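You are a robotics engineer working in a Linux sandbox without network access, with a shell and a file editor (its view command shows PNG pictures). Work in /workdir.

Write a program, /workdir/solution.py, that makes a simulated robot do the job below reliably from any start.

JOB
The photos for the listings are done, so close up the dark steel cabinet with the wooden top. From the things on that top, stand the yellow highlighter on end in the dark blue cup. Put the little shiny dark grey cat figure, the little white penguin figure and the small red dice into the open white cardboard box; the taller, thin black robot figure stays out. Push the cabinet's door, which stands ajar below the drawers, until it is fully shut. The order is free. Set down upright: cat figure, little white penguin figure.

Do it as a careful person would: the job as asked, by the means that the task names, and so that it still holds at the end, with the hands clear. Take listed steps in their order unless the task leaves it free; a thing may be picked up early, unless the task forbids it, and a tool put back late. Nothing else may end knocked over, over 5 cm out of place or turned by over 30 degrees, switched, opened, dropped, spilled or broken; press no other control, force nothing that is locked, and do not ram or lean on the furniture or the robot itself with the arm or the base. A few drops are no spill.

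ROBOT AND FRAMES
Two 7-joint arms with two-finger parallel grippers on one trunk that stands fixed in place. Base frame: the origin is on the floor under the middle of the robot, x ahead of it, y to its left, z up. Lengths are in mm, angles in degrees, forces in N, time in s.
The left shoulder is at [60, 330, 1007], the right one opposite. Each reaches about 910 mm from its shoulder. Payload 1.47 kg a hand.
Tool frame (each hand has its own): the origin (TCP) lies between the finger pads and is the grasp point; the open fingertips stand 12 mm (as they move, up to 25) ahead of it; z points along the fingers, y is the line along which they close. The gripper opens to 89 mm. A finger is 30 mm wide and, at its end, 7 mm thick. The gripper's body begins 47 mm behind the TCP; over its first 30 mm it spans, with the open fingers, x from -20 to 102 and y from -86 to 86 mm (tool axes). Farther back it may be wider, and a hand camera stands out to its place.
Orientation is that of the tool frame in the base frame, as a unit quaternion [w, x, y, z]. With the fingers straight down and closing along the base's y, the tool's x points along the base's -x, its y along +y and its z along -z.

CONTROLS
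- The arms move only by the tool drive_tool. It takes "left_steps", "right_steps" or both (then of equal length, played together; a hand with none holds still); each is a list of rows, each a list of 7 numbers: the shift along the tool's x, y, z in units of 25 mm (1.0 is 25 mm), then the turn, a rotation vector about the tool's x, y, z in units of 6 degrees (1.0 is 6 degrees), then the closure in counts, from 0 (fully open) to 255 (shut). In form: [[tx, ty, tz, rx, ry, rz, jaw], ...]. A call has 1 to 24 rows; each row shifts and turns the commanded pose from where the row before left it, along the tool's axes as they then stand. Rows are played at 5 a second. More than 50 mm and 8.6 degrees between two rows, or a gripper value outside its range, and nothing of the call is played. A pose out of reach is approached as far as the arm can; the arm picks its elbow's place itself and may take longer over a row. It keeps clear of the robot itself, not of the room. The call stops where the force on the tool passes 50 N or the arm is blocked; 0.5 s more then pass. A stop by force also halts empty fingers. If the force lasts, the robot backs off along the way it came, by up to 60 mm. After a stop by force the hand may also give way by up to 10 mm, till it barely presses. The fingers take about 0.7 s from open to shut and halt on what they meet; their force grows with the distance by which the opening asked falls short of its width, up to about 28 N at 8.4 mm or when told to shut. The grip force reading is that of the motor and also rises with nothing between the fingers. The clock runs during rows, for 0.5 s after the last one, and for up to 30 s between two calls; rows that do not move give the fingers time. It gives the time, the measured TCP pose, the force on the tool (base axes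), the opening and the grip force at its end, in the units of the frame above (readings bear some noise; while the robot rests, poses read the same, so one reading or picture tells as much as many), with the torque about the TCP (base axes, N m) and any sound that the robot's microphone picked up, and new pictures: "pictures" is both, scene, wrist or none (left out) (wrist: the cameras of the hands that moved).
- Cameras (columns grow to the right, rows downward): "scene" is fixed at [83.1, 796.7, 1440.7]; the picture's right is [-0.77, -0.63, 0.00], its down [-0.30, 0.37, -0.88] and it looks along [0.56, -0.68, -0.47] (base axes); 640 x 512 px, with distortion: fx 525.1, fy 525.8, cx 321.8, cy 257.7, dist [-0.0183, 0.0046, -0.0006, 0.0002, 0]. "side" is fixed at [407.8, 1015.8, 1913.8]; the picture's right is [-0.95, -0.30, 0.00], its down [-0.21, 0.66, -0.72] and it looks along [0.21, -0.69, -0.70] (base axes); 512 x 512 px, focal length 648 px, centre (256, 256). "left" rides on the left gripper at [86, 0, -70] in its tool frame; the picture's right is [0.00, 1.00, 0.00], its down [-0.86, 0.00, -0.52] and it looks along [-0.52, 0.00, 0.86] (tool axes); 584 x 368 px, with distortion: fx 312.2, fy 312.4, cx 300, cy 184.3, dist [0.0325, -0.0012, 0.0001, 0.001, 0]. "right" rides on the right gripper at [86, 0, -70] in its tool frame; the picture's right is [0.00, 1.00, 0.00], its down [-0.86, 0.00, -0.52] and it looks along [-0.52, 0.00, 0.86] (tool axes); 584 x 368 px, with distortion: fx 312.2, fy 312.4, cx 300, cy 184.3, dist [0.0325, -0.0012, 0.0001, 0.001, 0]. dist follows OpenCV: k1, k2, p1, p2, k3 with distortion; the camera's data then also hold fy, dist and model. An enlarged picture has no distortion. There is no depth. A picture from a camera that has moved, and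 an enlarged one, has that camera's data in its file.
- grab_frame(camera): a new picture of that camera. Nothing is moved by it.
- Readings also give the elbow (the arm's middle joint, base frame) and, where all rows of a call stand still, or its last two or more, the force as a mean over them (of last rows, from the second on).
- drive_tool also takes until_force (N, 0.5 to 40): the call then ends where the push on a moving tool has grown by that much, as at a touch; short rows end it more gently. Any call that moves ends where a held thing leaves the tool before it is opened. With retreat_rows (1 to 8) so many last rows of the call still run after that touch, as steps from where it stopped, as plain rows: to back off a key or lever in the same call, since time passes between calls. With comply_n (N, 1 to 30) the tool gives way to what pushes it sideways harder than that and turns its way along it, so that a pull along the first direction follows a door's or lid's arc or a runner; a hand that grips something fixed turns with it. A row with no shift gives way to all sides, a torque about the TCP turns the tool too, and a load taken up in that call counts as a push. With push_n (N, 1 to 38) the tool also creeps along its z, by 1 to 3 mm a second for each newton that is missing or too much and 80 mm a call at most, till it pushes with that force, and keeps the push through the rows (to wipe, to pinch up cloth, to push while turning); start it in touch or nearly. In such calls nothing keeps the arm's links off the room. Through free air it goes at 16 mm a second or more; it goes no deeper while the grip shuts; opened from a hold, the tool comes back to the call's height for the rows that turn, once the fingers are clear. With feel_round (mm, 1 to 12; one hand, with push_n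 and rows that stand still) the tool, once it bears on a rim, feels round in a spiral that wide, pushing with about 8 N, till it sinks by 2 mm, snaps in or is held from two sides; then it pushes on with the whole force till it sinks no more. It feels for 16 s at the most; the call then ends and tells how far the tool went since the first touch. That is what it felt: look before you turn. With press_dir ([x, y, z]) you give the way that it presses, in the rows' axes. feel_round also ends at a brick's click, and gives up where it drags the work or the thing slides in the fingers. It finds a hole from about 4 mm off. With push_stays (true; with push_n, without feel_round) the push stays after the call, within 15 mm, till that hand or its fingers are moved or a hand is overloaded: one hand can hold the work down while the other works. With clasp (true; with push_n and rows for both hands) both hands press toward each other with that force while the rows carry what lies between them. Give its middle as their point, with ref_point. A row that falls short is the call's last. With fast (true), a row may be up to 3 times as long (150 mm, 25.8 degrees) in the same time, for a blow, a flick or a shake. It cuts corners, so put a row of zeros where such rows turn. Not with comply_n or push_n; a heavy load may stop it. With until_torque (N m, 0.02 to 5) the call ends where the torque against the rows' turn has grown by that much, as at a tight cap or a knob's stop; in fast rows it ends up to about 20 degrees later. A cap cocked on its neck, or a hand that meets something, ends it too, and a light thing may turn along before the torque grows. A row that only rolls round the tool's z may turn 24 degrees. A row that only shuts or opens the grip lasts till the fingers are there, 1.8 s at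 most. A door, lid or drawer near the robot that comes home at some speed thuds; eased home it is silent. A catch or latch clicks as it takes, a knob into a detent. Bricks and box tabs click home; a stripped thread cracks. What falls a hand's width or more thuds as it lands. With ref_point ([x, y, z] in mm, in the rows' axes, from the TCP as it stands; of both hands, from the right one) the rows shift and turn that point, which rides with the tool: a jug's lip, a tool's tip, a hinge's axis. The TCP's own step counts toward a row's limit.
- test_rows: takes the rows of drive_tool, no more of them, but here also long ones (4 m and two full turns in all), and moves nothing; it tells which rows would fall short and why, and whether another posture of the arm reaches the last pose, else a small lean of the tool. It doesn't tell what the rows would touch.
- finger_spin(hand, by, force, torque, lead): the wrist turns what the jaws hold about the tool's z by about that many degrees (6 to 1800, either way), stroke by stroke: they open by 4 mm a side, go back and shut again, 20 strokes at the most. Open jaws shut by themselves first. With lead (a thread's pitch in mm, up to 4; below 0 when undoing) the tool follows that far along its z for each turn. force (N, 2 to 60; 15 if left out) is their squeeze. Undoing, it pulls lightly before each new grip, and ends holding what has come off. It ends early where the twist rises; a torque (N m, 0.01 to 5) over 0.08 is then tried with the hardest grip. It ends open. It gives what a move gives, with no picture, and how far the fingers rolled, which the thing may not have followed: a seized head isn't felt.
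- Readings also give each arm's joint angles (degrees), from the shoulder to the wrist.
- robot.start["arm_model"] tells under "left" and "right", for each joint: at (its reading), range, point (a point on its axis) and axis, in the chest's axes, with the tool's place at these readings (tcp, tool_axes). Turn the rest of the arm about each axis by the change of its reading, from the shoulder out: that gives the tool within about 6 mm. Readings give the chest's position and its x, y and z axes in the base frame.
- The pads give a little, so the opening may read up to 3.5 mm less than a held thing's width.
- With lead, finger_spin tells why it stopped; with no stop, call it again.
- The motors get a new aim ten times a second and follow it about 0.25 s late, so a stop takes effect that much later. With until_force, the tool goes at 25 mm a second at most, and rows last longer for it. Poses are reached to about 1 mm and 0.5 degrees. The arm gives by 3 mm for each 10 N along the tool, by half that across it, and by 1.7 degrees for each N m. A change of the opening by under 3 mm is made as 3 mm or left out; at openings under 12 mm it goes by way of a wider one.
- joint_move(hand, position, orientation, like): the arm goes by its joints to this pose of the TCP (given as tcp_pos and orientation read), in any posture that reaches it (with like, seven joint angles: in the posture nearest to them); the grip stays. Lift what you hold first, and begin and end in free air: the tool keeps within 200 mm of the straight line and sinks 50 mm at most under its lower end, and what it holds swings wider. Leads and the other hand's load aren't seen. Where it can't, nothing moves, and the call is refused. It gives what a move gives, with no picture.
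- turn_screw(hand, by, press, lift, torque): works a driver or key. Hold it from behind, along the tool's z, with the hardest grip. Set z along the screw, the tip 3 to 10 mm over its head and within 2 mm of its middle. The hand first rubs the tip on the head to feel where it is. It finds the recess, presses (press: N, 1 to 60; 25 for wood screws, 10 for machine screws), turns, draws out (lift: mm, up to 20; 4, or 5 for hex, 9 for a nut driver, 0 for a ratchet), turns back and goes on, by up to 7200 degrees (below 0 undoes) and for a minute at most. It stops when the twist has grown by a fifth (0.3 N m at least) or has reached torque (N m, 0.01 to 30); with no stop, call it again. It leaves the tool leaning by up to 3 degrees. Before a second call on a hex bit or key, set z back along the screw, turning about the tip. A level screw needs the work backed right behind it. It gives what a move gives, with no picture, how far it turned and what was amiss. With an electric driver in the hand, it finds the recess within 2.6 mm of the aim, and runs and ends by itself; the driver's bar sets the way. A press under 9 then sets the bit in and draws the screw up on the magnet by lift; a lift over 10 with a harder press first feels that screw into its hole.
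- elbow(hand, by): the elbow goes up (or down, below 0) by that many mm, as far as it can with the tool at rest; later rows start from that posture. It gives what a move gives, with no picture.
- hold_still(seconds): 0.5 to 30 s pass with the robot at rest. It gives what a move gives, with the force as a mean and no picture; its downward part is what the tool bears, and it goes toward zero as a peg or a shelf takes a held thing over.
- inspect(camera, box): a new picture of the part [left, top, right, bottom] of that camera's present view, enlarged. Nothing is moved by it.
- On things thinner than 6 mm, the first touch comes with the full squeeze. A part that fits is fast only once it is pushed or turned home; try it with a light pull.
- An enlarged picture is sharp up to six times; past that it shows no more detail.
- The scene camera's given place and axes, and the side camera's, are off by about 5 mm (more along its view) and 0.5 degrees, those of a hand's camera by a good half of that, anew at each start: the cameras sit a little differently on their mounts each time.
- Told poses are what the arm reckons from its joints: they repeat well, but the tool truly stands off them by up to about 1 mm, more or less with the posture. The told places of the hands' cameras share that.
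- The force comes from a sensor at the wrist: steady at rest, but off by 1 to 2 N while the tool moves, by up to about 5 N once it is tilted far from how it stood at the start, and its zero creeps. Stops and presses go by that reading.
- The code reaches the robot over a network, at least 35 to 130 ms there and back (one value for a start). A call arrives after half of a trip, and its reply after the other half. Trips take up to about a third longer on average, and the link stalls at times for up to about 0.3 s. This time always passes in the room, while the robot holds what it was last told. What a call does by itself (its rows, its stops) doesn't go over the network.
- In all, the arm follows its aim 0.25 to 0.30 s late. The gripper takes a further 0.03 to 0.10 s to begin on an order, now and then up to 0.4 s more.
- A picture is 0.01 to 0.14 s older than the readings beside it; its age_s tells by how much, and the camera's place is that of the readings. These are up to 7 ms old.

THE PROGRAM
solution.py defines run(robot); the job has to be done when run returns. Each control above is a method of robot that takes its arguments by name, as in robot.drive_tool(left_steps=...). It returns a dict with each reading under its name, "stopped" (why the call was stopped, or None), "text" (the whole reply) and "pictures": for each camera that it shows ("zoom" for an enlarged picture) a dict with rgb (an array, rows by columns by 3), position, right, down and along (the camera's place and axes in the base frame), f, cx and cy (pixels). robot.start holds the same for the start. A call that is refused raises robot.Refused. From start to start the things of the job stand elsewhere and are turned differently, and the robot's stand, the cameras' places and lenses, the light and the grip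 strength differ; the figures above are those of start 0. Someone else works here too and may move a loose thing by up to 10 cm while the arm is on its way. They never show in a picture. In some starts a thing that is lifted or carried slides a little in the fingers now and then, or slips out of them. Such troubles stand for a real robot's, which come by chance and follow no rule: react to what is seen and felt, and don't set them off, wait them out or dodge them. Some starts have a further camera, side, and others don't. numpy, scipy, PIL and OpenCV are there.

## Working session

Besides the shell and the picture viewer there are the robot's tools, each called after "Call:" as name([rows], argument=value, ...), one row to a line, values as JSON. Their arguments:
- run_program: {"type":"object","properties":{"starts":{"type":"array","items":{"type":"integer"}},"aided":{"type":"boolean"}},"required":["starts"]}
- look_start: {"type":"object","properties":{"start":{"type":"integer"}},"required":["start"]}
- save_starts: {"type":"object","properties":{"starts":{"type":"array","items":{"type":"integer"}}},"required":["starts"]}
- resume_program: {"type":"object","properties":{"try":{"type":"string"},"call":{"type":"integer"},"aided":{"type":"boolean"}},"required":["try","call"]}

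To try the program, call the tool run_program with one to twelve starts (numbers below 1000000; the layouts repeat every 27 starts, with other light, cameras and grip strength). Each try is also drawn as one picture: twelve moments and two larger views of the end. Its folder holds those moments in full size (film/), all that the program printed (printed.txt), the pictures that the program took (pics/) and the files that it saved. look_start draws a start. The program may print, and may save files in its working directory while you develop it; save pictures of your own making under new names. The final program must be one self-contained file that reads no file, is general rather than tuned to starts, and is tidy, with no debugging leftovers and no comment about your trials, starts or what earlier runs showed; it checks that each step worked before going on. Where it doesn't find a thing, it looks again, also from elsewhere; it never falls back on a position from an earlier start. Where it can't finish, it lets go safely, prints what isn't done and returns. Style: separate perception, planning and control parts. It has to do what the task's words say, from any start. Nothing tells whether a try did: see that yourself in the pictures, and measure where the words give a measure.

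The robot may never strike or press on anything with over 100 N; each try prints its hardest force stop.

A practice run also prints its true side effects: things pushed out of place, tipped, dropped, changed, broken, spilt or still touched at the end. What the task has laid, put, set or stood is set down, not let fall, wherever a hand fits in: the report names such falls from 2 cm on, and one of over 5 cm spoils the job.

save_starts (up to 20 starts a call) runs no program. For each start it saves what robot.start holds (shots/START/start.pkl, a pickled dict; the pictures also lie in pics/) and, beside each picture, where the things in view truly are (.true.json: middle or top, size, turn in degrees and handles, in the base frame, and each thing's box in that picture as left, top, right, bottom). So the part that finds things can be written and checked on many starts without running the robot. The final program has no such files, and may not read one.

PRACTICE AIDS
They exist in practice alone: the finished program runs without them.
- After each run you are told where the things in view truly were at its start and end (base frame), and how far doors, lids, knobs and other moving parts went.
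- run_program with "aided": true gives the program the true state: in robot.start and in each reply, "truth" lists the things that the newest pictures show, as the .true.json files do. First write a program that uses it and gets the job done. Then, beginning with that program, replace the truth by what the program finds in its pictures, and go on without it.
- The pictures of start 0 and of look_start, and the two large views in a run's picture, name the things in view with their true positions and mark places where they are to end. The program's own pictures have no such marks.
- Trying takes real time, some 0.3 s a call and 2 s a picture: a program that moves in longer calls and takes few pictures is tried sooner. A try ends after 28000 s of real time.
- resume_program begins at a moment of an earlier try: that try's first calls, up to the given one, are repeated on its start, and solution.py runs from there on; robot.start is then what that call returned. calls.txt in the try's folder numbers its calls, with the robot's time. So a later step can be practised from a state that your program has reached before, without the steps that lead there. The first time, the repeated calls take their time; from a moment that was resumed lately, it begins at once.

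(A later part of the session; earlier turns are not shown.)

Call:
run_program(starts=[212,213,214,215,216,217,218,219,220,221,222,223])

```text
start 212: the program ran to its end; ended at 517 s after 343 calls; force stops 0; side effects: none; picture: runs/026_start212/film.png
truly, at the start (base frame, mm): highlighter middle [463.0, 502.0, 937.0], turned 39.0 degrees; pen cup top [173.0, 663.0, 934.0], turned -120.0 degrees; little cat figure middle [450.0, 562.0, 955.0], turned -36.0 degrees; open white box top [318.0, 755.0, 933.0], turned -92.0 degrees; little penguin figure middle [384.0, 452.0, 950.0], turned -106.0 degrees; dice middle [354.0, 536.0, 939.0], turned 171.0 degrees; second cabinet door middle [393.0, 222.0, 382.0], turned to 25.0 degrees (shut 0.0, open 110.0); brush cup middle [173.0, 663.0, 985.0], turned -120.0 degrees; open box middle [318.0, 755.0, 960.0], turned -92.0 degrees; turntable button middle [654.0, 138.0, 988.0], slid to -0.0 (shut 0.0, open 2.0); light tent plug middle [614.0, 826.0, 1060.0], turned -45.0 degrees; light tent cord middle [623.0, 693.0, 946.0]
truly, at the end (base frame, mm): highlighter middle [172.0, 644.0, 983.0], turned 129.0 degrees; pen cup top [173.0, 663.0, 934.0], turned -120.0 degrees; little cat figure middle [287.0, 745.0, 958.0], turned -117.0 degrees; open white box top [318.0, 756.0, 933.0], turned -92.0 degrees; little penguin figure middle [316.0, 716.0, 953.0], turned 11.0 degrees; dice middle [320.0, 786.0, 942.0], turned -135.0 degrees; second cabinet door middle [506.0, 299.0, 382.0], turned to -0.0 degrees (shut 0.0, open 110.0); brush cup middle [173.0, 663.0, 985.0], turned -120.0 degrees; open box middle [318.0, 756.0, 960.0], turned -92.0 degrees
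truly, parts that move: second cabinet door turns from 0 (shut) to 110 (open) degrees: 25 at the start, -0 to 25 on the way, -0 at the end; turntable button slides from 0 (shut) to 2 (open) mm: -0 at the start, -0 to -0 on the way, -0 at the end; third cabinet shallow drawer slides from 0 (shut) to 320 (open) mm: 0 at the start, 0 to 0 on the way, 0 at the end; second cabinet shallow drawer slides from 0 (shut) to 320 (open) mm: 0 at the start, 0 to 0 on the way, 0 at the end; third cabinet tool drawer slides from 0 (shut) to 320 (open) mm: 0 at the start, 0 to 0 on the way, 0 at the end; second cabinet tool drawer slides from 0 (shut) to 320 (open) mm: 0 at the start, 0 to 0 on the way, 0 at the end; turntable plate turns from 0 (shut) to 360 (open) degrees: -0 at the start, -0 to -0 on the way, -0 at the end; third cabinet lowest drawer slides from 0 (shut) to 320 (open) mm: 0 at the start, 0 to 0 on the way, 0 at the end
All done.

start 213: the program ran to its end; ended at 369 s after 254 calls; force stops 0; side effects: none; picture: runs/026_start213/film.png
truly, at the start (base frame, mm): highlighter middle [844.0, 65.0, 937.0], turned -91.0 degrees; pen cup top [747.0, 31.0, 934.0], turned 36.0 degrees; little cat figure middle [626.0, -106.0, 955.0], turned 11.0 degrees; open white box top [868.0, 244.0, 933.0], turned 123.0 degrees; little penguin figure middle [588.0, -141.0, 950.0], turned 86.0 degrees; dice middle [665.0, 189.0, 939.0], turned -156.0 degrees; second cabinet door middle [434.0, -171.0, 382.0], turned to 25.0 degrees (shut 0.0, open 110.0); light tent button middle [497.0, -235.0, 1130.0], slid to -0.0 (shut 0.0, open 2.0)
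truly, at the end (base frame, mm): highlighter middle [764.0, 36.0, 983.0], turned 172.0 degrees; pen cup top [747.0, 31.0, 934.0], turned 36.0 degrees; little cat figure middle [832.0, 267.0, 958.0], turned 111.0 degrees; open white box top [868.0, 244.0, 933.0], turned 123.0 degrees; little penguin figure middle [879.0, 215.0, 953.0], turned -176.0 degrees; dice middle [871.0, 256.0, 942.0], turned -178.0 degrees; second cabinet door middle [569.0, -197.0, 382.0], turned to -0.0 degrees (shut 0.0, open 110.0)
truly, parts that move: second cabinet door turns from 0 (shut) to 110 (open) degrees: 25 at the start, -0 to 25 on the way, -0 at the end; light tent button slides from 0 (shut) to 2 (open) mm: -0 at the start, -0 to -0 on the way, -0 at the end; turntable button slides from 0 (shut) to 2 (open) mm: -0 at the start, -0 to -0 on the way, -0 at the end; turntable plate turns from 0 (shut) to 360 (open) degrees: -0 at the start, -0 to -0 on the way, -0 at the end; third cabinet shallow drawer slides from 0 (shut) to 320 (open) mm: 0 at the start, 0 to 0 on the way, 0 at the end; second cabinet shallow drawer slides from 0 (shut) to 320 (open) mm: 0 at the start, 0 to 0 on the way, 0 at the end; second cabinet tool drawer slides from 0 (shut) to 320 (open) mm: 0 at the start, 0 to 0 on the way, 0 at the end; third cabinet tool drawer slides from 0 (shut) to 320 (open) mm: 0 at the start, 0 to 0 on the way, 0 at the end
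Looking again, since the dice is not in the hand
All done.

start 214: the program ran to its end; ended at 355 s after 258 calls; force stops 0; side effects: none; picture: runs/026_start214/film.png
truly, at the start (base frame, mm): highlighter middle [374.0, 619.0, 937.0], turned 48.0 degrees; pen cup top [325.0, 898.0, 934.0], turned -78.0 degrees; little cat figure middle [590.0, 648.0, 955.0], turned 95.0 degrees; open white box top [452.0, 747.0, 933.0], turned 127.0 degrees; little penguin figure middle [434.0, 619.0, 950.0], turned 106.0 degrees; dice middle [258.0, 829.0, 939.0], turned -129.0 degrees; second cabinet door middle [392.0, 363.0, 382.0], turned to 25.0 degrees (shut 0.0, open 110.0); light tent button middle [483.0, 362.0, 1130.0], slid to -0.0 (shut 0.0, open 2.0)
truly, at the end (base frame, mm): highlighter middle [318.0, 908.0, 981.0], turned -59.0 degrees; pen cup top [325.0, 898.0, 934.0], turned -78.0 degrees; little cat figure middle [433.0, 738.0, 958.0], turned 80.0 degrees; open white box top [452.0, 748.0, 933.0], turned 127.0 degrees; little penguin figure middle [425.0, 778.0, 953.0], turned 105.0 degrees; dice middle [476.0, 728.0, 942.0], turned -179.0 degrees; second cabinet door middle [506.0, 440.0, 382.0], turned to -0.0 degrees (shut 0.0, open 110.0); light tent button middle [483.0, 362.0, 1130.0], slid to -0.0 (shut 0.0, open 2.0); open box middle [452.0, 748.0, 960.0], turned 127.0 degrees
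truly, parts that move: second cabinet door turns from 0 (shut) to 110 (open) degrees: 25 at the start, -0 to 25 on the way, -0 at the end; light tent button slides from 0 (shut) to 2 (open) mm: -0 at the start, -0 to -0 on the way, -0 at the end; turntable button slides from 0 (shut) to 2 (open) mm: -0 at the start, -0 to -0 on the way, -0 at the end; turntable plate turns from 0 (shut) to 360 (open) degrees: -0 at the start, -0 to -0 on the way, -0 at the end; third cabinet shallow drawer slides from 0 (shut) to 320 (open) mm: 0 at the start, 0 to 0 on the way, 0 at the end; second cabinet shallow drawer slides from 0 (shut) to 320 (open) mm: 0 at the start, 0 to 0 on the way, 0 at the end; second cabinet tool drawer slides from 0 (shut) to 320 (open) mm: 0 at the start, 0 to 0 on the way, 0 at the end; second cabinet lowest drawer slides from 0 (shut) to 320 (open) mm: 0 at the start, 0 to 0 on the way, 0 at the end
All done.

start 215: the program ran to its end; ended at 339 s after 238 calls; force stops 0; side effects: none; picture: runs/026_start215/film.png
truly, at the start (base frame, mm): highlighter middle [630.0, -63.0, 937.0], turned 121.0 degrees; pen cup top [598.0, 378.0, 934.0], turned 100.0 degrees; little cat figure middle [695.0, -141.0, 955.0], turned 138.0 degrees; open white box top [777.0, 222.0, 933.0], turned -11.0 degrees; little penguin figure middle [761.0, -160.0, 950.0], turned -12.0 degrees; dice middle [592.0, 72.0, 939.0], turned -45.0 degrees; second cabinet door middle [434.0, -221.0, 382.0], turned to 25.0 degrees (shut 0.0, open 110.0); light tent button middle [497.0, -285.0, 1130.0], slid to -0.0 (shut 0.0, open 2.0); turntable button middle [560.0, -465.0, 988.0], slid to -0.0 (shut 0.0, open 2.0)
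truly, at the end (base frame, mm): highlighter middle [604.0, 366.0, 983.0], turned -61.0 degrees; little cat figure middle [798.0, 234.0, 958.0], turned -161.0 degrees; open white box top [777.0, 222.0, 933.0], turned -11.0 degrees; little penguin figure middle [824.0, 203.0, 953.0], turned 1.0 degrees; dice middle [765.0, 213.0, 942.0], turned -53.0 degrees; second cabinet door middle [569.0, -247.0, 382.0], turned to -0.0 degrees (shut 0.0, open 110.0); light tent button middle [497.0, -285.0, 1130.0], slid to -0.0 (shut 0.0, open 2.0)
truly, parts that move: second cabinet door turns from 0 (shut) to 110 (open) degrees: 25 at the start, -0 to 25 on the way, -0 at the end; light tent button slides from 0 (shut) to 2 (open) mm: -0 at the start, -0 to -0 on the way, -0 at the end; turntable button slides from 0 (shut) to 2 (open) mm: -0 at the start, -0 to -0 on the way, -0 at the end; turntable plate turns from 0 (shut) to 360 (open) degrees: -0 at the start, -0 to -0 on the way, -0 at the end; third cabinet shallow drawer slides from 0 (shut) to 320 (open) mm: 0 at the start, 0 to 0 on the way, 0 at the end; second cabinet shallow drawer slides from 0 (shut) to 320 (open) mm: 0 at the start, 0 to 0 on the way, 0 at the end; second cabinet tool drawer slides from 0 (shut) to 320 (open) mm: 0 at the start, 0 to 0 on the way, 0 at the end; second cabinet lowest drawer slides from 0 (shut) to 320 (open) mm: 0 at the start, 0 to 0 on the way, 0 at the end
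All done.

start 216: the program ran to its end; ended at 383 s after 259 calls; force stops 0; side effects: none; picture: runs/026_start216/film.png
truly, at the start (base frame, mm): highlighter middle [578.0, 32.0, 937.0], turned 84.0 degrees; pen cup top [673.0, 447.0, 934.0], turned 20.0 degrees; little cat figure middle [640.0, -75.0, 955.0], turned -118.0 degrees; little penguin figure middle [746.0, -67.0, 950.0], turned 51.0 degrees; dice middle [694.0, 354.0, 939.0], turned 93.0 degrees; second cabinet door middle [434.0, -121.0, 382.0], turned to 25.0 degrees (shut 0.0, open 110.0); light tent button middle [497.0, -185.0, 1130.0], slid to -0.0 (shut 0.0, open 2.0)
truly, at the end (base frame, mm): highlighter middle [685.0, 455.0, 983.0], turned -136.0 degrees; pen cup top [673.0, 447.0, 934.0], turned 20.0 degrees; little cat figure middle [870.0, 328.0, 958.0], turned -65.0 degrees; little penguin figure middle [921.0, 355.0, 953.0], turned 121.0 degrees; dice middle [907.0, 319.0, 942.0], turned 2.0 degrees; second cabinet door middle [569.0, -147.0, 382.0], turned to -0.0 degrees (shut 0.0, open 110.0)
truly, parts that move: second cabinet door turns from 0 (shut) to 110 (open) degrees: 25 at the start, -0 to 25 on the way, -0 at the end; light tent button slides from 0 (shut) to 2 (open) mm: -0 at the start, -0 to -0 on the way, -0 at the end; turntable button slides from 0 (shut) to 2 (open) mm: -0 at the start, -0 to -0 on the way, -0 at the end; turntable plate turns from 0 (shut) to 360 (open) degrees: -0 at the start, -0 to -0 on the way, -0 at the end; third cabinet shallow drawer slides from 0 (shut) to 320 (open) mm: 0 at the start, 0 to 0 on the way, 0 at the end; second cabinet shallow drawer slides from 0 (shut) to 320 (open) mm: 0 at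 the start, 0 to 0 on the way, 0 at the end; second cabinet tool drawer slides from 0 (shut) to 320 (open) mm: 0 at the start, 0 to 0 on the way, 0 at the end; second cabinet lowest drawer slides from 0 (shut) to 320 (open) mm: 0 at the start, 0 to 0 on the way, 0 at the end
Looking again, since the highlighter is not in the hand
All done.

start 217: the program ran to its end; ended at 310 s after 222 calls; force stops 0; side effects: none; picture: runs/026_start217/film.png
truly, at the start (base frame, mm): highlighter middle [686.0, -37.0, 937.0], turned -141.0 degrees; pen cup top [595.0, 149.0, 934.0], turned -107.0 degrees; little cat figure middle [598.0, 12.0, 955.0], turned -135.0 degrees; open white box top [944.0, 197.0, 933.0], turned -180.0 degrees; little penguin figure middle [727.0, -168.0, 950.0], turned -8.0 degrees; dice middle [717.0, 155.0, 939.0], turned -79.0 degrees; second cabinet door middle [434.0, -221.0, 382.0], turned to 25.0 degrees (shut 0.0, open 110.0); light tent button middle [497.0, -285.0, 1130.0], slid to -0.0 (shut 0.0, open 2.0); brush cup middle [595.0, 149.0, 985.0], turned -107.0 degrees; turntable button middle [560.0, -465.0, 988.0], slid to -0.0 (shut 0.0, open 2.0)
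truly, at the end (base frame, mm): highlighter middle [591.0, 137.0, 983.0], turned -99.0 degrees; pen cup top [595.0, 149.0, 934.0], turned -107.0 degrees; little cat figure middle [944.0, 209.0, 958.0], turned -178.0 degrees; open white box top [944.0, 197.0, 933.0], turned -180.0 degrees; little penguin figure middle [910.0, 221.0, 953.0], turned 37.0 degrees; dice middle [922.0, 177.0, 942.0], turned -18.0 degrees; second cabinet door middle [569.0, -247.0, 382.0], turned to -0.0 degrees (shut 0.0, open 110.0); light tent button middle [497.0, -285.0, 1130.0], slid to -0.0 (shut 0.0, open 2.0)
truly, parts that move: second cabinet door turns from 0 (shut) to 110 (open) degrees: 25 at the start, -0 to 25 on the way, -0 at the end; light tent button slides from 0 (shut) to 2 (open) mm: -0 at the start, -0 to -0 on the way, -0 at the end; turntable button slides from 0 (shut) to 2 (open) mm: -0 at the start, -0 to -0 on the way, -0 at the end; turntable plate turns from 0 (shut) to 360 (open) degrees: -0 at the start, -0 to -0 on the way, -0 at the end; third cabinet shallow drawer slides from 0 (shut) to 320 (open) mm: 0 at the start, 0 to 0 on the way, 0 at the end; second cabinet shallow drawer slides from 0 (shut) to 320 (open) mm: 0 at the start, 0 to 0 on the way, 0 at the end; second cabinet tool drawer slides from 0 (shut) to 320 (open) mm: 0 at the start, 0 to 0 on the way, 0 at the end; second cabinet lowest drawer slides from 0 (shut) to 320 (open) mm: 0 at the start, 0 to 0 on the way, 0 at the end
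All done.

start 218: the program ran to its end; ended at 421 s after 298 calls; force stops 0; side effects: none; picture: runs/026_start218/film.png
truly, at the start (base frame, mm): highlighter middle [345.0, 637.0, 937.0], turned 169.0 degrees; pen cup top [159.0, 675.0, 934.0], turned -171.0 degrees; little cat figure middle [547.0, 473.0, 955.0], turned 74.0 degrees; open white box top [400.0, 817.0, 933.0], turned 99.0 degrees; little penguin figure middle [440.0, 646.0, 950.0], turned -79.0 degrees; dice middle [278.0, 590.0, 939.0], turned -70.0 degrees; second cabinet door middle [357.0, 186.0, 382.0], turned to 25.0 degrees (shut 0.0, open 110.0); light tent button middle [447.0, 186.0, 1130.0], slid to -0.0 (shut 0.0, open 2.0); turntable button middle [619.0, 103.0, 988.0], slid to -0.0 (shut 0.0, open 2.0)
truly, at the end (base frame, mm): highlighter middle [166.0, 664.0, 982.0], turned 153.0 degrees; pen cup top [159.0, 675.0, 934.0], turned -171.0 degrees; little cat figure middle [385.0, 762.0, 958.0], turned 144.0 degrees; open white box top [400.0, 817.0, 933.0], turned 99.0 degrees; little penguin figure middle [412.0, 798.0, 953.0], turned 158.0 degrees; dice middle [394.0, 844.0, 942.0], turned -34.0 degrees; second cabinet door middle [470.0, 263.0, 382.0], turned to 0.0 degrees (shut 0.0, open 110.0); brush cup middle [159.0, 675.0, 985.0], turned -171.0 degrees; third cabinet shallow drawer middle [120.0, 817.0, 813.0], slid to 0.0 (shut 0.0, open 320.0); little robot figure middle [212.0, 920.0, 968.0], turned -135.0 degrees; open box middle [400.0, 817.0, 960.0], turned 99.0 degrees
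truly, parts that move: second cabinet door turns from 0 (shut) to 110 (open) degrees: 25 at the start, 0 to 25 on the way, 0 at the end; light tent button slides from 0 (shut) to 2 (open) mm: -0 at the start, -0 to -0 on the way, -0 at the end; turntable button slides from 0 (shut) to 2 (open) mm: -0 at the start, -0 to -0 on the way, -0 at the end; third cabinet shallow drawer slides from 0 (shut) to 320 (open) mm: 0 at the start, 0 to 0 on the way, 0 at the end; second cabinet shallow drawer slides from 0 (shut) to 320 (open) mm: 0 at the start, 0 to 0 on the way, 0 at the end; third cabinet tool drawer slides from 0 (shut) to 320 (open) mm: 0 at the start, 0 to 0 on the way, 0 at the end; second cabinet tool drawer slides from 0 (shut) to 320 (open) mm: 0 at the start, 0 to 0 on the way, 0 at the end; third cabinet lowest drawer slides from 0 (shut) to 320 (open) mm: 0 at the start, 0 to 0 on the way, 0 at the end
Looking again, since the dice is not where it was
All done.

start 219: the program ran to its end; ended at 410 s after 274 calls; force stops 0; side effects: none; picture: runs/026_start219/film.png
truly, at the start (base frame, mm): highlighter middle [477.0, 639.0, 937.0], turned 37.0 degrees; pen cup top [294.0, 870.0, 934.0], turned 126.0 degrees; little cat figure middle [619.0, 612.0, 955.0], turned 48.0 degrees; open white box top [389.0, 760.0, 933.0], turned 53.0 degrees; little penguin figure middle [558.0, 550.0, 950.0], turned -87.0 degrees; dice middle [348.0, 584.0, 939.0], turned 32.0 degrees; second cabinet door middle [392.0, 292.0, 382.0], turned to 25.0 degrees (shut 0.0, open 110.0); light tent button middle [483.0, 292.0, 1130.0], slid to -0.0 (shut 0.0, open 2.0); turntable button middle [654.0, 209.0, 988.0], slid to -0.0 (shut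 0.0, open 2.0)
truly, at the end (base frame, mm): highlighter middle [286.0, 861.0, 981.0], turned 48.0 degrees; pen cup top [294.0, 870.0, 934.0], turned 126.0 degrees; little cat figure middle [388.0, 793.0, 958.0], turned -1.0 degrees; open white box top [391.0, 762.0, 933.0], turned 53.0 degrees; little penguin figure middle [367.0, 731.0, 953.0], turned 124.0 degrees; dice middle [406.0, 750.0, 942.0], turned -37.0 degrees; second cabinet door middle [506.0, 370.0, 382.0], turned to -0.0 degrees (shut 0.0, open 110.0); open box middle [391.0, 762.0, 960.0], turned 53.0 degrees; brush cup middle [294.0, 870.0, 985.0], turned 126.0 degrees
truly, parts that move: second cabinet door turns from 0 (shut) to 110 (open) degrees: 25 at the start, -0 to 25 on the way, -0 at the end; light tent button slides from 0 (shut) to 2 (open) mm: -0 at the start, -0 to -0 on the way, -0 at the end; turntable button slides from 0 (shut) to 2 (open) mm: -0 at the start, -0 to -0 on the way, -0 at the end; third cabinet shallow drawer slides from 0 (shut) to 320 (open) mm: 0 at the start, 0 to 0 on the way, 0 at the end; second cabinet shallow drawer slides from 0 (shut) to 320 (open) mm: 0 at the start, 0 to 0 on the way, 0 at the end; second cabinet tool drawer slides from 0 (shut) to 320 (open) mm: 0 at the start, 0 to 0 on the way, 0 at the end; turntable plate turns from 0 (shut) to 360 (open) degrees: -0 at the start, -0 to -0 on the way, -0 at the end; second cabinet lowest drawer slides from 0 (shut) to 320 (open) mm: 0 at the start, 0 to 0 on the way, 0 at the end
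All done.

start 220: the program ran to its end; ended at 351 s after 239 calls; force stops 0; side effects: none; picture: runs/026_start220/film.png
truly, at the start (base frame, mm): highlighter middle [643.0, -29.0, 937.0], turned -165.0 degrees; pen cup top [847.0, 296.0, 934.0], turned -103.0 degrees; little cat figure middle [724.0, -124.0, 955.0], turned 22.0 degrees; open white box top [812.0, 109.0, 933.0], turned 169.0 degrees; little penguin figure middle [616.0, -128.0, 950.0], turned -11.0 degrees; dice middle [682.0, 294.0, 939.0], turned 170.0 degrees; second cabinet door middle [484.0, -171.0, 382.0], turned to 25.0 degrees (shut 0.0, open 110.0); light tent button middle [547.0, -235.0, 1130.0], slid to -0.0 (shut 0.0, open 2.0)
truly, at the end (base frame, mm): highlighter middle [852.0, 293.0, 983.0], turned 75.0 degrees; pen cup top [847.0, 296.0, 934.0], turned -103.0 degrees; little cat figure middle [777.0, 137.0, 958.0], turned 50.0 degrees; open white box top [811.0, 108.0, 933.0], turned 169.0 degrees; little penguin figure middle [835.0, 109.0, 953.0], turned 49.0 degrees; dice middle [795.0, 100.0, 942.0], turned 140.0 degrees; second cabinet door middle [619.0, -197.0, 382.0], turned to -0.0 degrees (shut 0.0, open 110.0)
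truly, parts that move: second cabinet door turns from 0 (shut) to 110 (open) degrees: 25 at the start, -0 to 25 on the way, -0 at the end; light tent button slides from 0 (shut) to 2 (open) mm: -0 at the start, -0 to -0 on the way, -0 at the end; third cabinet shallow drawer slides from 0 (shut) to 320 (open) mm: 0 at the start, 0 to 0 on the way, 0 at the end; second cabinet shallow drawer slides from 0 (shut) to 320 (open) mm: 0 at the start, 0 to 0 on the way, 0 at the end; second cabinet tool drawer slides from 0 (shut) to 320 (open) mm: 0 at the start, 0 to 0 on the way, 0 at the end; second cabinet lowest drawer slides from 0 (shut) to 320 (open) mm: 0 at the start, 0 to 0 on the way, 0 at the end; third cabinet tool drawer slides from 0 (shut) to 320 (open) mm: 0 at the start, 0 to 0 on the way, 0 at the end; third cabinet lowest drawer slides from 0 (shut) to 320 (open) mm: 0 at the start, 0 to 0 on the way, 0 at the end
All done.

start 221: the program ran to its end; ended at 430 s after 294 calls; force stops 0; side effects: none; picture: runs/026_start221/film.png
truly, at the start (base frame, mm): highlighter middle [406.0, 635.0, 937.0], turned 30.0 degrees; pen cup top [267.0, 703.0, 934.0], turned 25.0 degrees; little cat figure middle [499.0, 682.0, 955.0], turned -40.0 degrees; open white box top [316.0, 883.0, 933.0], turned 111.0 degrees; little penguin figure middle [415.0, 436.0, 950.0], turned 89.0 degrees; dice middle [371.0, 726.0, 939.0], turned 111.0 degrees; second cabinet door middle [357.0, 257.0, 382.0], turned to 25.0 degrees (shut 0.0, open 110.0); brush cup middle [267.0, 703.0, 985.0], turned 25.0 degrees; open box middle [316.0, 883.0, 960.0], turned 111.0 degrees
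truly, at the end (base frame, mm): highlighter middle [251.0, 714.0, 983.0], turned -5.0 degrees; pen cup top [267.0, 703.0, 934.0], turned 25.0 degrees; little cat figure middle [342.0, 841.0, 958.0], turned 58.0 degrees; open white box top [316.0, 883.0, 933.0], turned 111.0 degrees; little penguin figure middle [298.0, 865.0, 953.0], turned 98.0 degrees; dice middle [336.0, 891.0, 942.0], turned -10.0 degrees; second cabinet door middle [470.0, 334.0, 382.0], turned to -0.0 degrees (shut 0.0, open 110.0); brush cup middle [267.0, 703.0, 985.0], turned 25.0 degrees
truly, parts that move: second cabinet door turns from 0 (shut) to 110 (open) degrees: 25 at the start, -0 to 25 on the way, -0 at the end; third cabinet shallow drawer slides from 0 (shut) to 320 (open) mm: 0 at the start, 0 to 0 on the way, 0 at the end; third cabinet tool drawer slides from 0 (shut) to 320 (open) mm: 0 at the start, 0 to 0 on the way, 0 at the end; second cabinet shallow drawer slides from 0 (shut) to 320 (open) mm: 0 at the start, 0 to 0 on the way, 0 at the end; second cabinet tool drawer slides from 0 (shut) to 320 (open) mm: 0 at the start, 0 to 0 on the way, 0 at the end; second cabinet lowest drawer slides from 0 (shut) to 320 (open) mm: 0 at the start, 0 to 0 on the way, 0 at the end; third cabinet lowest drawer slides from 0 (shut) to 320 (open) mm: 0 at the start, 0 to 0 on the way, 0 at the end; upper organizer first latch turns from 0 (shut) to 80 (open) degrees: -0 at the start, -0 to -0 on the way, -0 at the end
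All done.

start 222: the program ran to its end; ended at 501 s after 345 calls; force stops 0; side effects: none; picture: runs/026_start222/film.png
truly, at the start (base frame, mm): highlighter middle [583.0, -244.0, 937.0], turned -86.0 degrees; pen cup top [850.0, -77.0, 934.0], turned -158.0 degrees; little cat figure middle [754.0, -365.0, 955.0], turned 47.0 degrees; open white box top [804.0, 89.0, 933.0], turned 86.0 degrees; little penguin figure middle [647.0, -284.0, 950.0], turned -132.0 degrees; dice middle [712.0, -92.0, 939.0], turned -55.0 degrees; second cabinet door middle [434.0, -421.0, 382.0], turned to 25.0 degrees (shut 0.0, open 110.0); light tent button middle [497.0, -485.0, 1130.0], slid to -0.0 (shut 0.0, open 2.0)
truly, at the end (base frame, mm): highlighter middle [856.0, -68.0, 982.0], turned -146.0 degrees; pen cup top [845.0, -81.0, 934.0], turned -159.0 degrees; little cat figure middle [785.0, 52.0, 958.0], turned 118.0 degrees; open white box top [804.0, 90.0, 933.0], turned 86.0 degrees; little penguin figure middle [827.0, 62.0, 953.0], turned -67.0 degrees; dice middle [810.0, 99.0, 942.0], turned -2.0 degrees; second cabinet door middle [569.0, -446.0, 382.0], turned to -0.0 degrees (shut 0.0, open 110.0); light tent button middle [497.0, -485.0, 1130.0], slid to -0.0 (shut 0.0, open 2.0)
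truly, parts that move: second cabinet door turns from 0 (shut) to 110 (open) degrees: 25 at the start, -0 to 25 on the way, -0 at the end; light tent button slides from 0 (shut) to 2 (open) mm: -0 at the start, -0 to -0 on the way, -0 at the end; third cabinet shallow drawer slides from 0 (shut) to 320 (open) mm: 0 at the start, 0 to 0 on the way, 0 at the end; turntable button slides from 0 (shut) to 2 (open) mm: -0 at the start, -0 to -0 on the way, -0 at the end; turntable plate turns from 0 (shut) to 360 (open) degrees: -0 at the start, -0 to -0 on the way, -0 at the end; second cabinet shallow drawer slides from 0 (shut) to 320 (open) mm: 0 at the start, 0 to 0 on the way, 0 at the end; second cabinet tool drawer slides from 0 (shut) to 320 (open) mm: 0 at the start, 0 to 0 on the way, 0 at the end; second cabinet lowest drawer slides from 0 (shut) to 320 (open) mm: 0 at the start, 0 to 0 on the way, 0 at the end
All done.

start 223: the program ran to its end; ended at 304 s after 220 calls; force stops 0; side effects: none; picture: runs/026_start223/film.png
truly, at the start (base frame, mm): highlighter middle [647.0, -155.0, 937.0], turned 1.0 degrees; pen cup top [665.0, 218.0, 934.0], turned -76.0 degrees; little cat figure middle [702.0, -5.0, 955.0], turned -137.0 degrees; open white box top [902.0, 187.0, 933.0], turned 115.0 degrees; little penguin figure middle [769.0, -167.0, 950.0], turned -99.0 degrees; dice middle [766.0, 174.0, 939.0], turned -56.0 degrees; second cabinet door middle [434.0, -221.0, 382.0], turned to 25.0 degrees (shut 0.0, open 110.0); light tent button middle [497.0, -285.0, 1130.0], slid to -0.0 (shut 0.0, open 2.0)
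truly, at the end (base frame, mm): highlighter middle [658.0, 228.0, 981.0], turned -33.0 degrees; little cat figure middle [890.0, 179.0, 958.0], turned -97.0 degrees; open white box top [902.0, 187.0, 933.0], turned 115.0 degrees; little penguin figure middle [873.0, 224.0, 953.0], turned -42.0 degrees; dice middle [917.0, 212.0, 942.0], turned -87.0 degrees; second cabinet door middle [569.0, -247.0, 382.0], turned to -0.0 degrees (shut 0.0, open 110.0); light tent button middle [497.0, -285.0, 1130.0], slid to -0.0 (shut 0.0, open 2.0)
truly, parts that move: second cabinet door turns from 0 (shut) to 110 (open) degrees: 25 at the start, -0 to 25 on the way, -0 at the end; light tent button slides from 0 (shut) to 2 (open) mm: -0 at the start, -0 to -0 on the way, -0 at the end; turntable button slides from 0 (shut) to 2 (open) mm: -0 at the start, -0 to -0 on the way, -0 at the end; turntable plate turns from 0 (shut) to 360 (open) degrees: -0 at the start, -0 to -0 on the way, -0 at the end; third cabinet shallow drawer slides from 0 (shut) to 320 (open) mm: 0 at the start, 0 to 0 on the way, 0 at the end; second cabinet shallow drawer slides from 0 (shut) to 320 (open) mm: 0 at the start, 0 to 0 on the way, 0 at the end; second cabinet tool drawer slides from 0 (shut) to 320 (open) mm: 0 at the start, 0 to 0 on the way, 0 at the end; second cabinet lowest drawer slides from 0 (shut) to 320 (open) mm: 0 at the start, 0 to 0 on the way, 0 at the end
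All done.
```

```bash
cd /workdir && ls runs/026_start216/film runs/026_start216/pics | head -20 | xargs; python3 - <<'EOF'
import cv2,glob,numpy as np
ims=[]
for s in range(212,224):
    im=cv2.imread(f'runs/026_start{s}/film.png')[600:,:640]
    im=cv2.resize(im[:,60:580],(364,280),interpolation=cv2.INTER_AREA);cv2.putText(im,str(s),(4,20),0,0.7,(0,255,255),2);ims.append(im)
cv2.imwrite('v.png',np.vstack([np.hstack(ims[i:i+4]) for i in (0,4,8)]))
EOF
```

```text
runs/026_start216/film: 00_0s.png 01_24s.png 02_45s.png 03_68s.png 04_93s.png 05_119s.png 06_143s.png 07_177s.png 08_220s.png 09_272s.png 10_319s.png 11_383s.png runs/026_start216/pics: 000_left.json 000_left.png 000_right.json 000_right.png 000_scene.json
```

View /workdir/v.png

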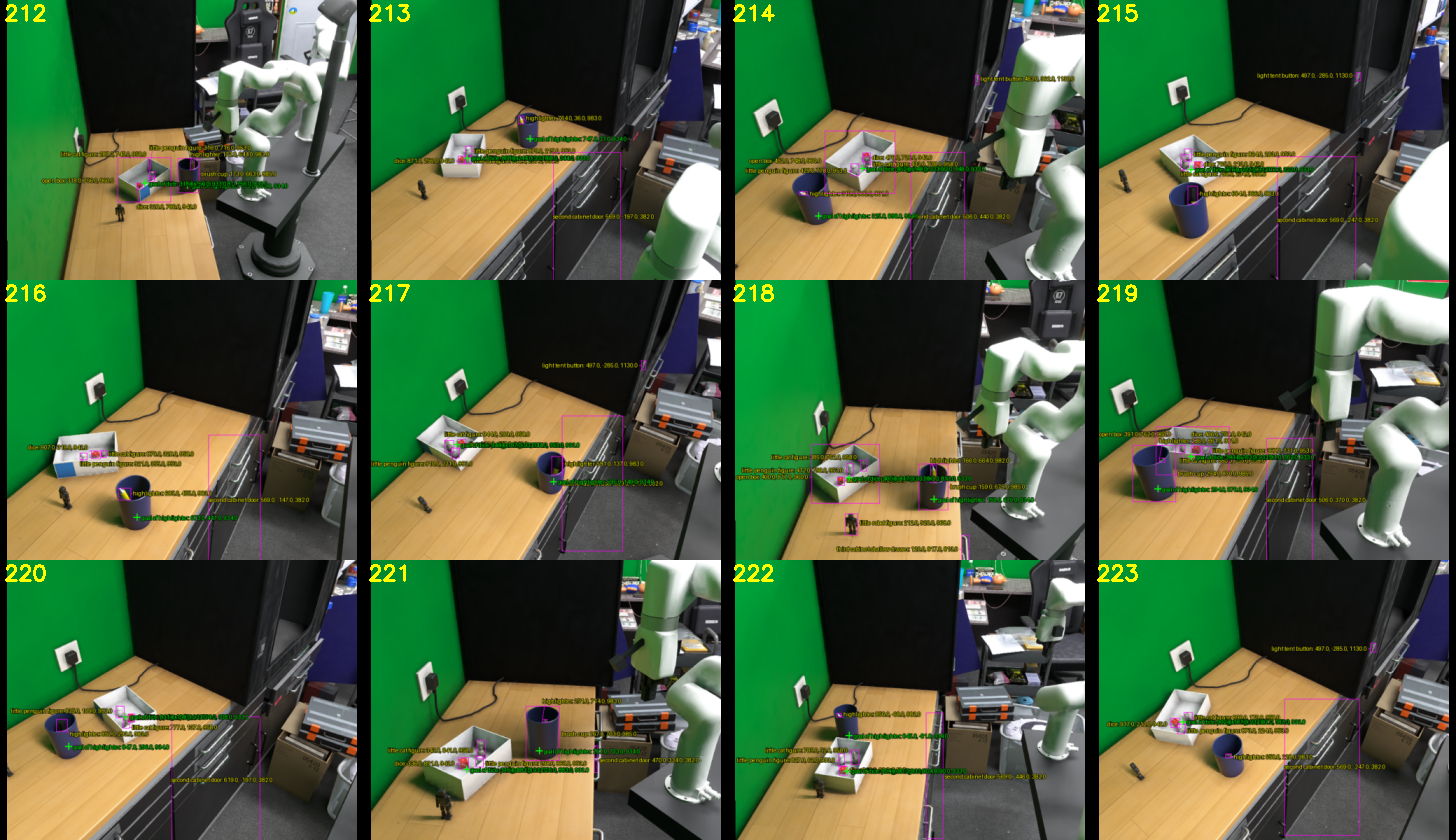

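```bash
cd /workdir; cmp solution.py final_a.py
```

```text
(no output)
```

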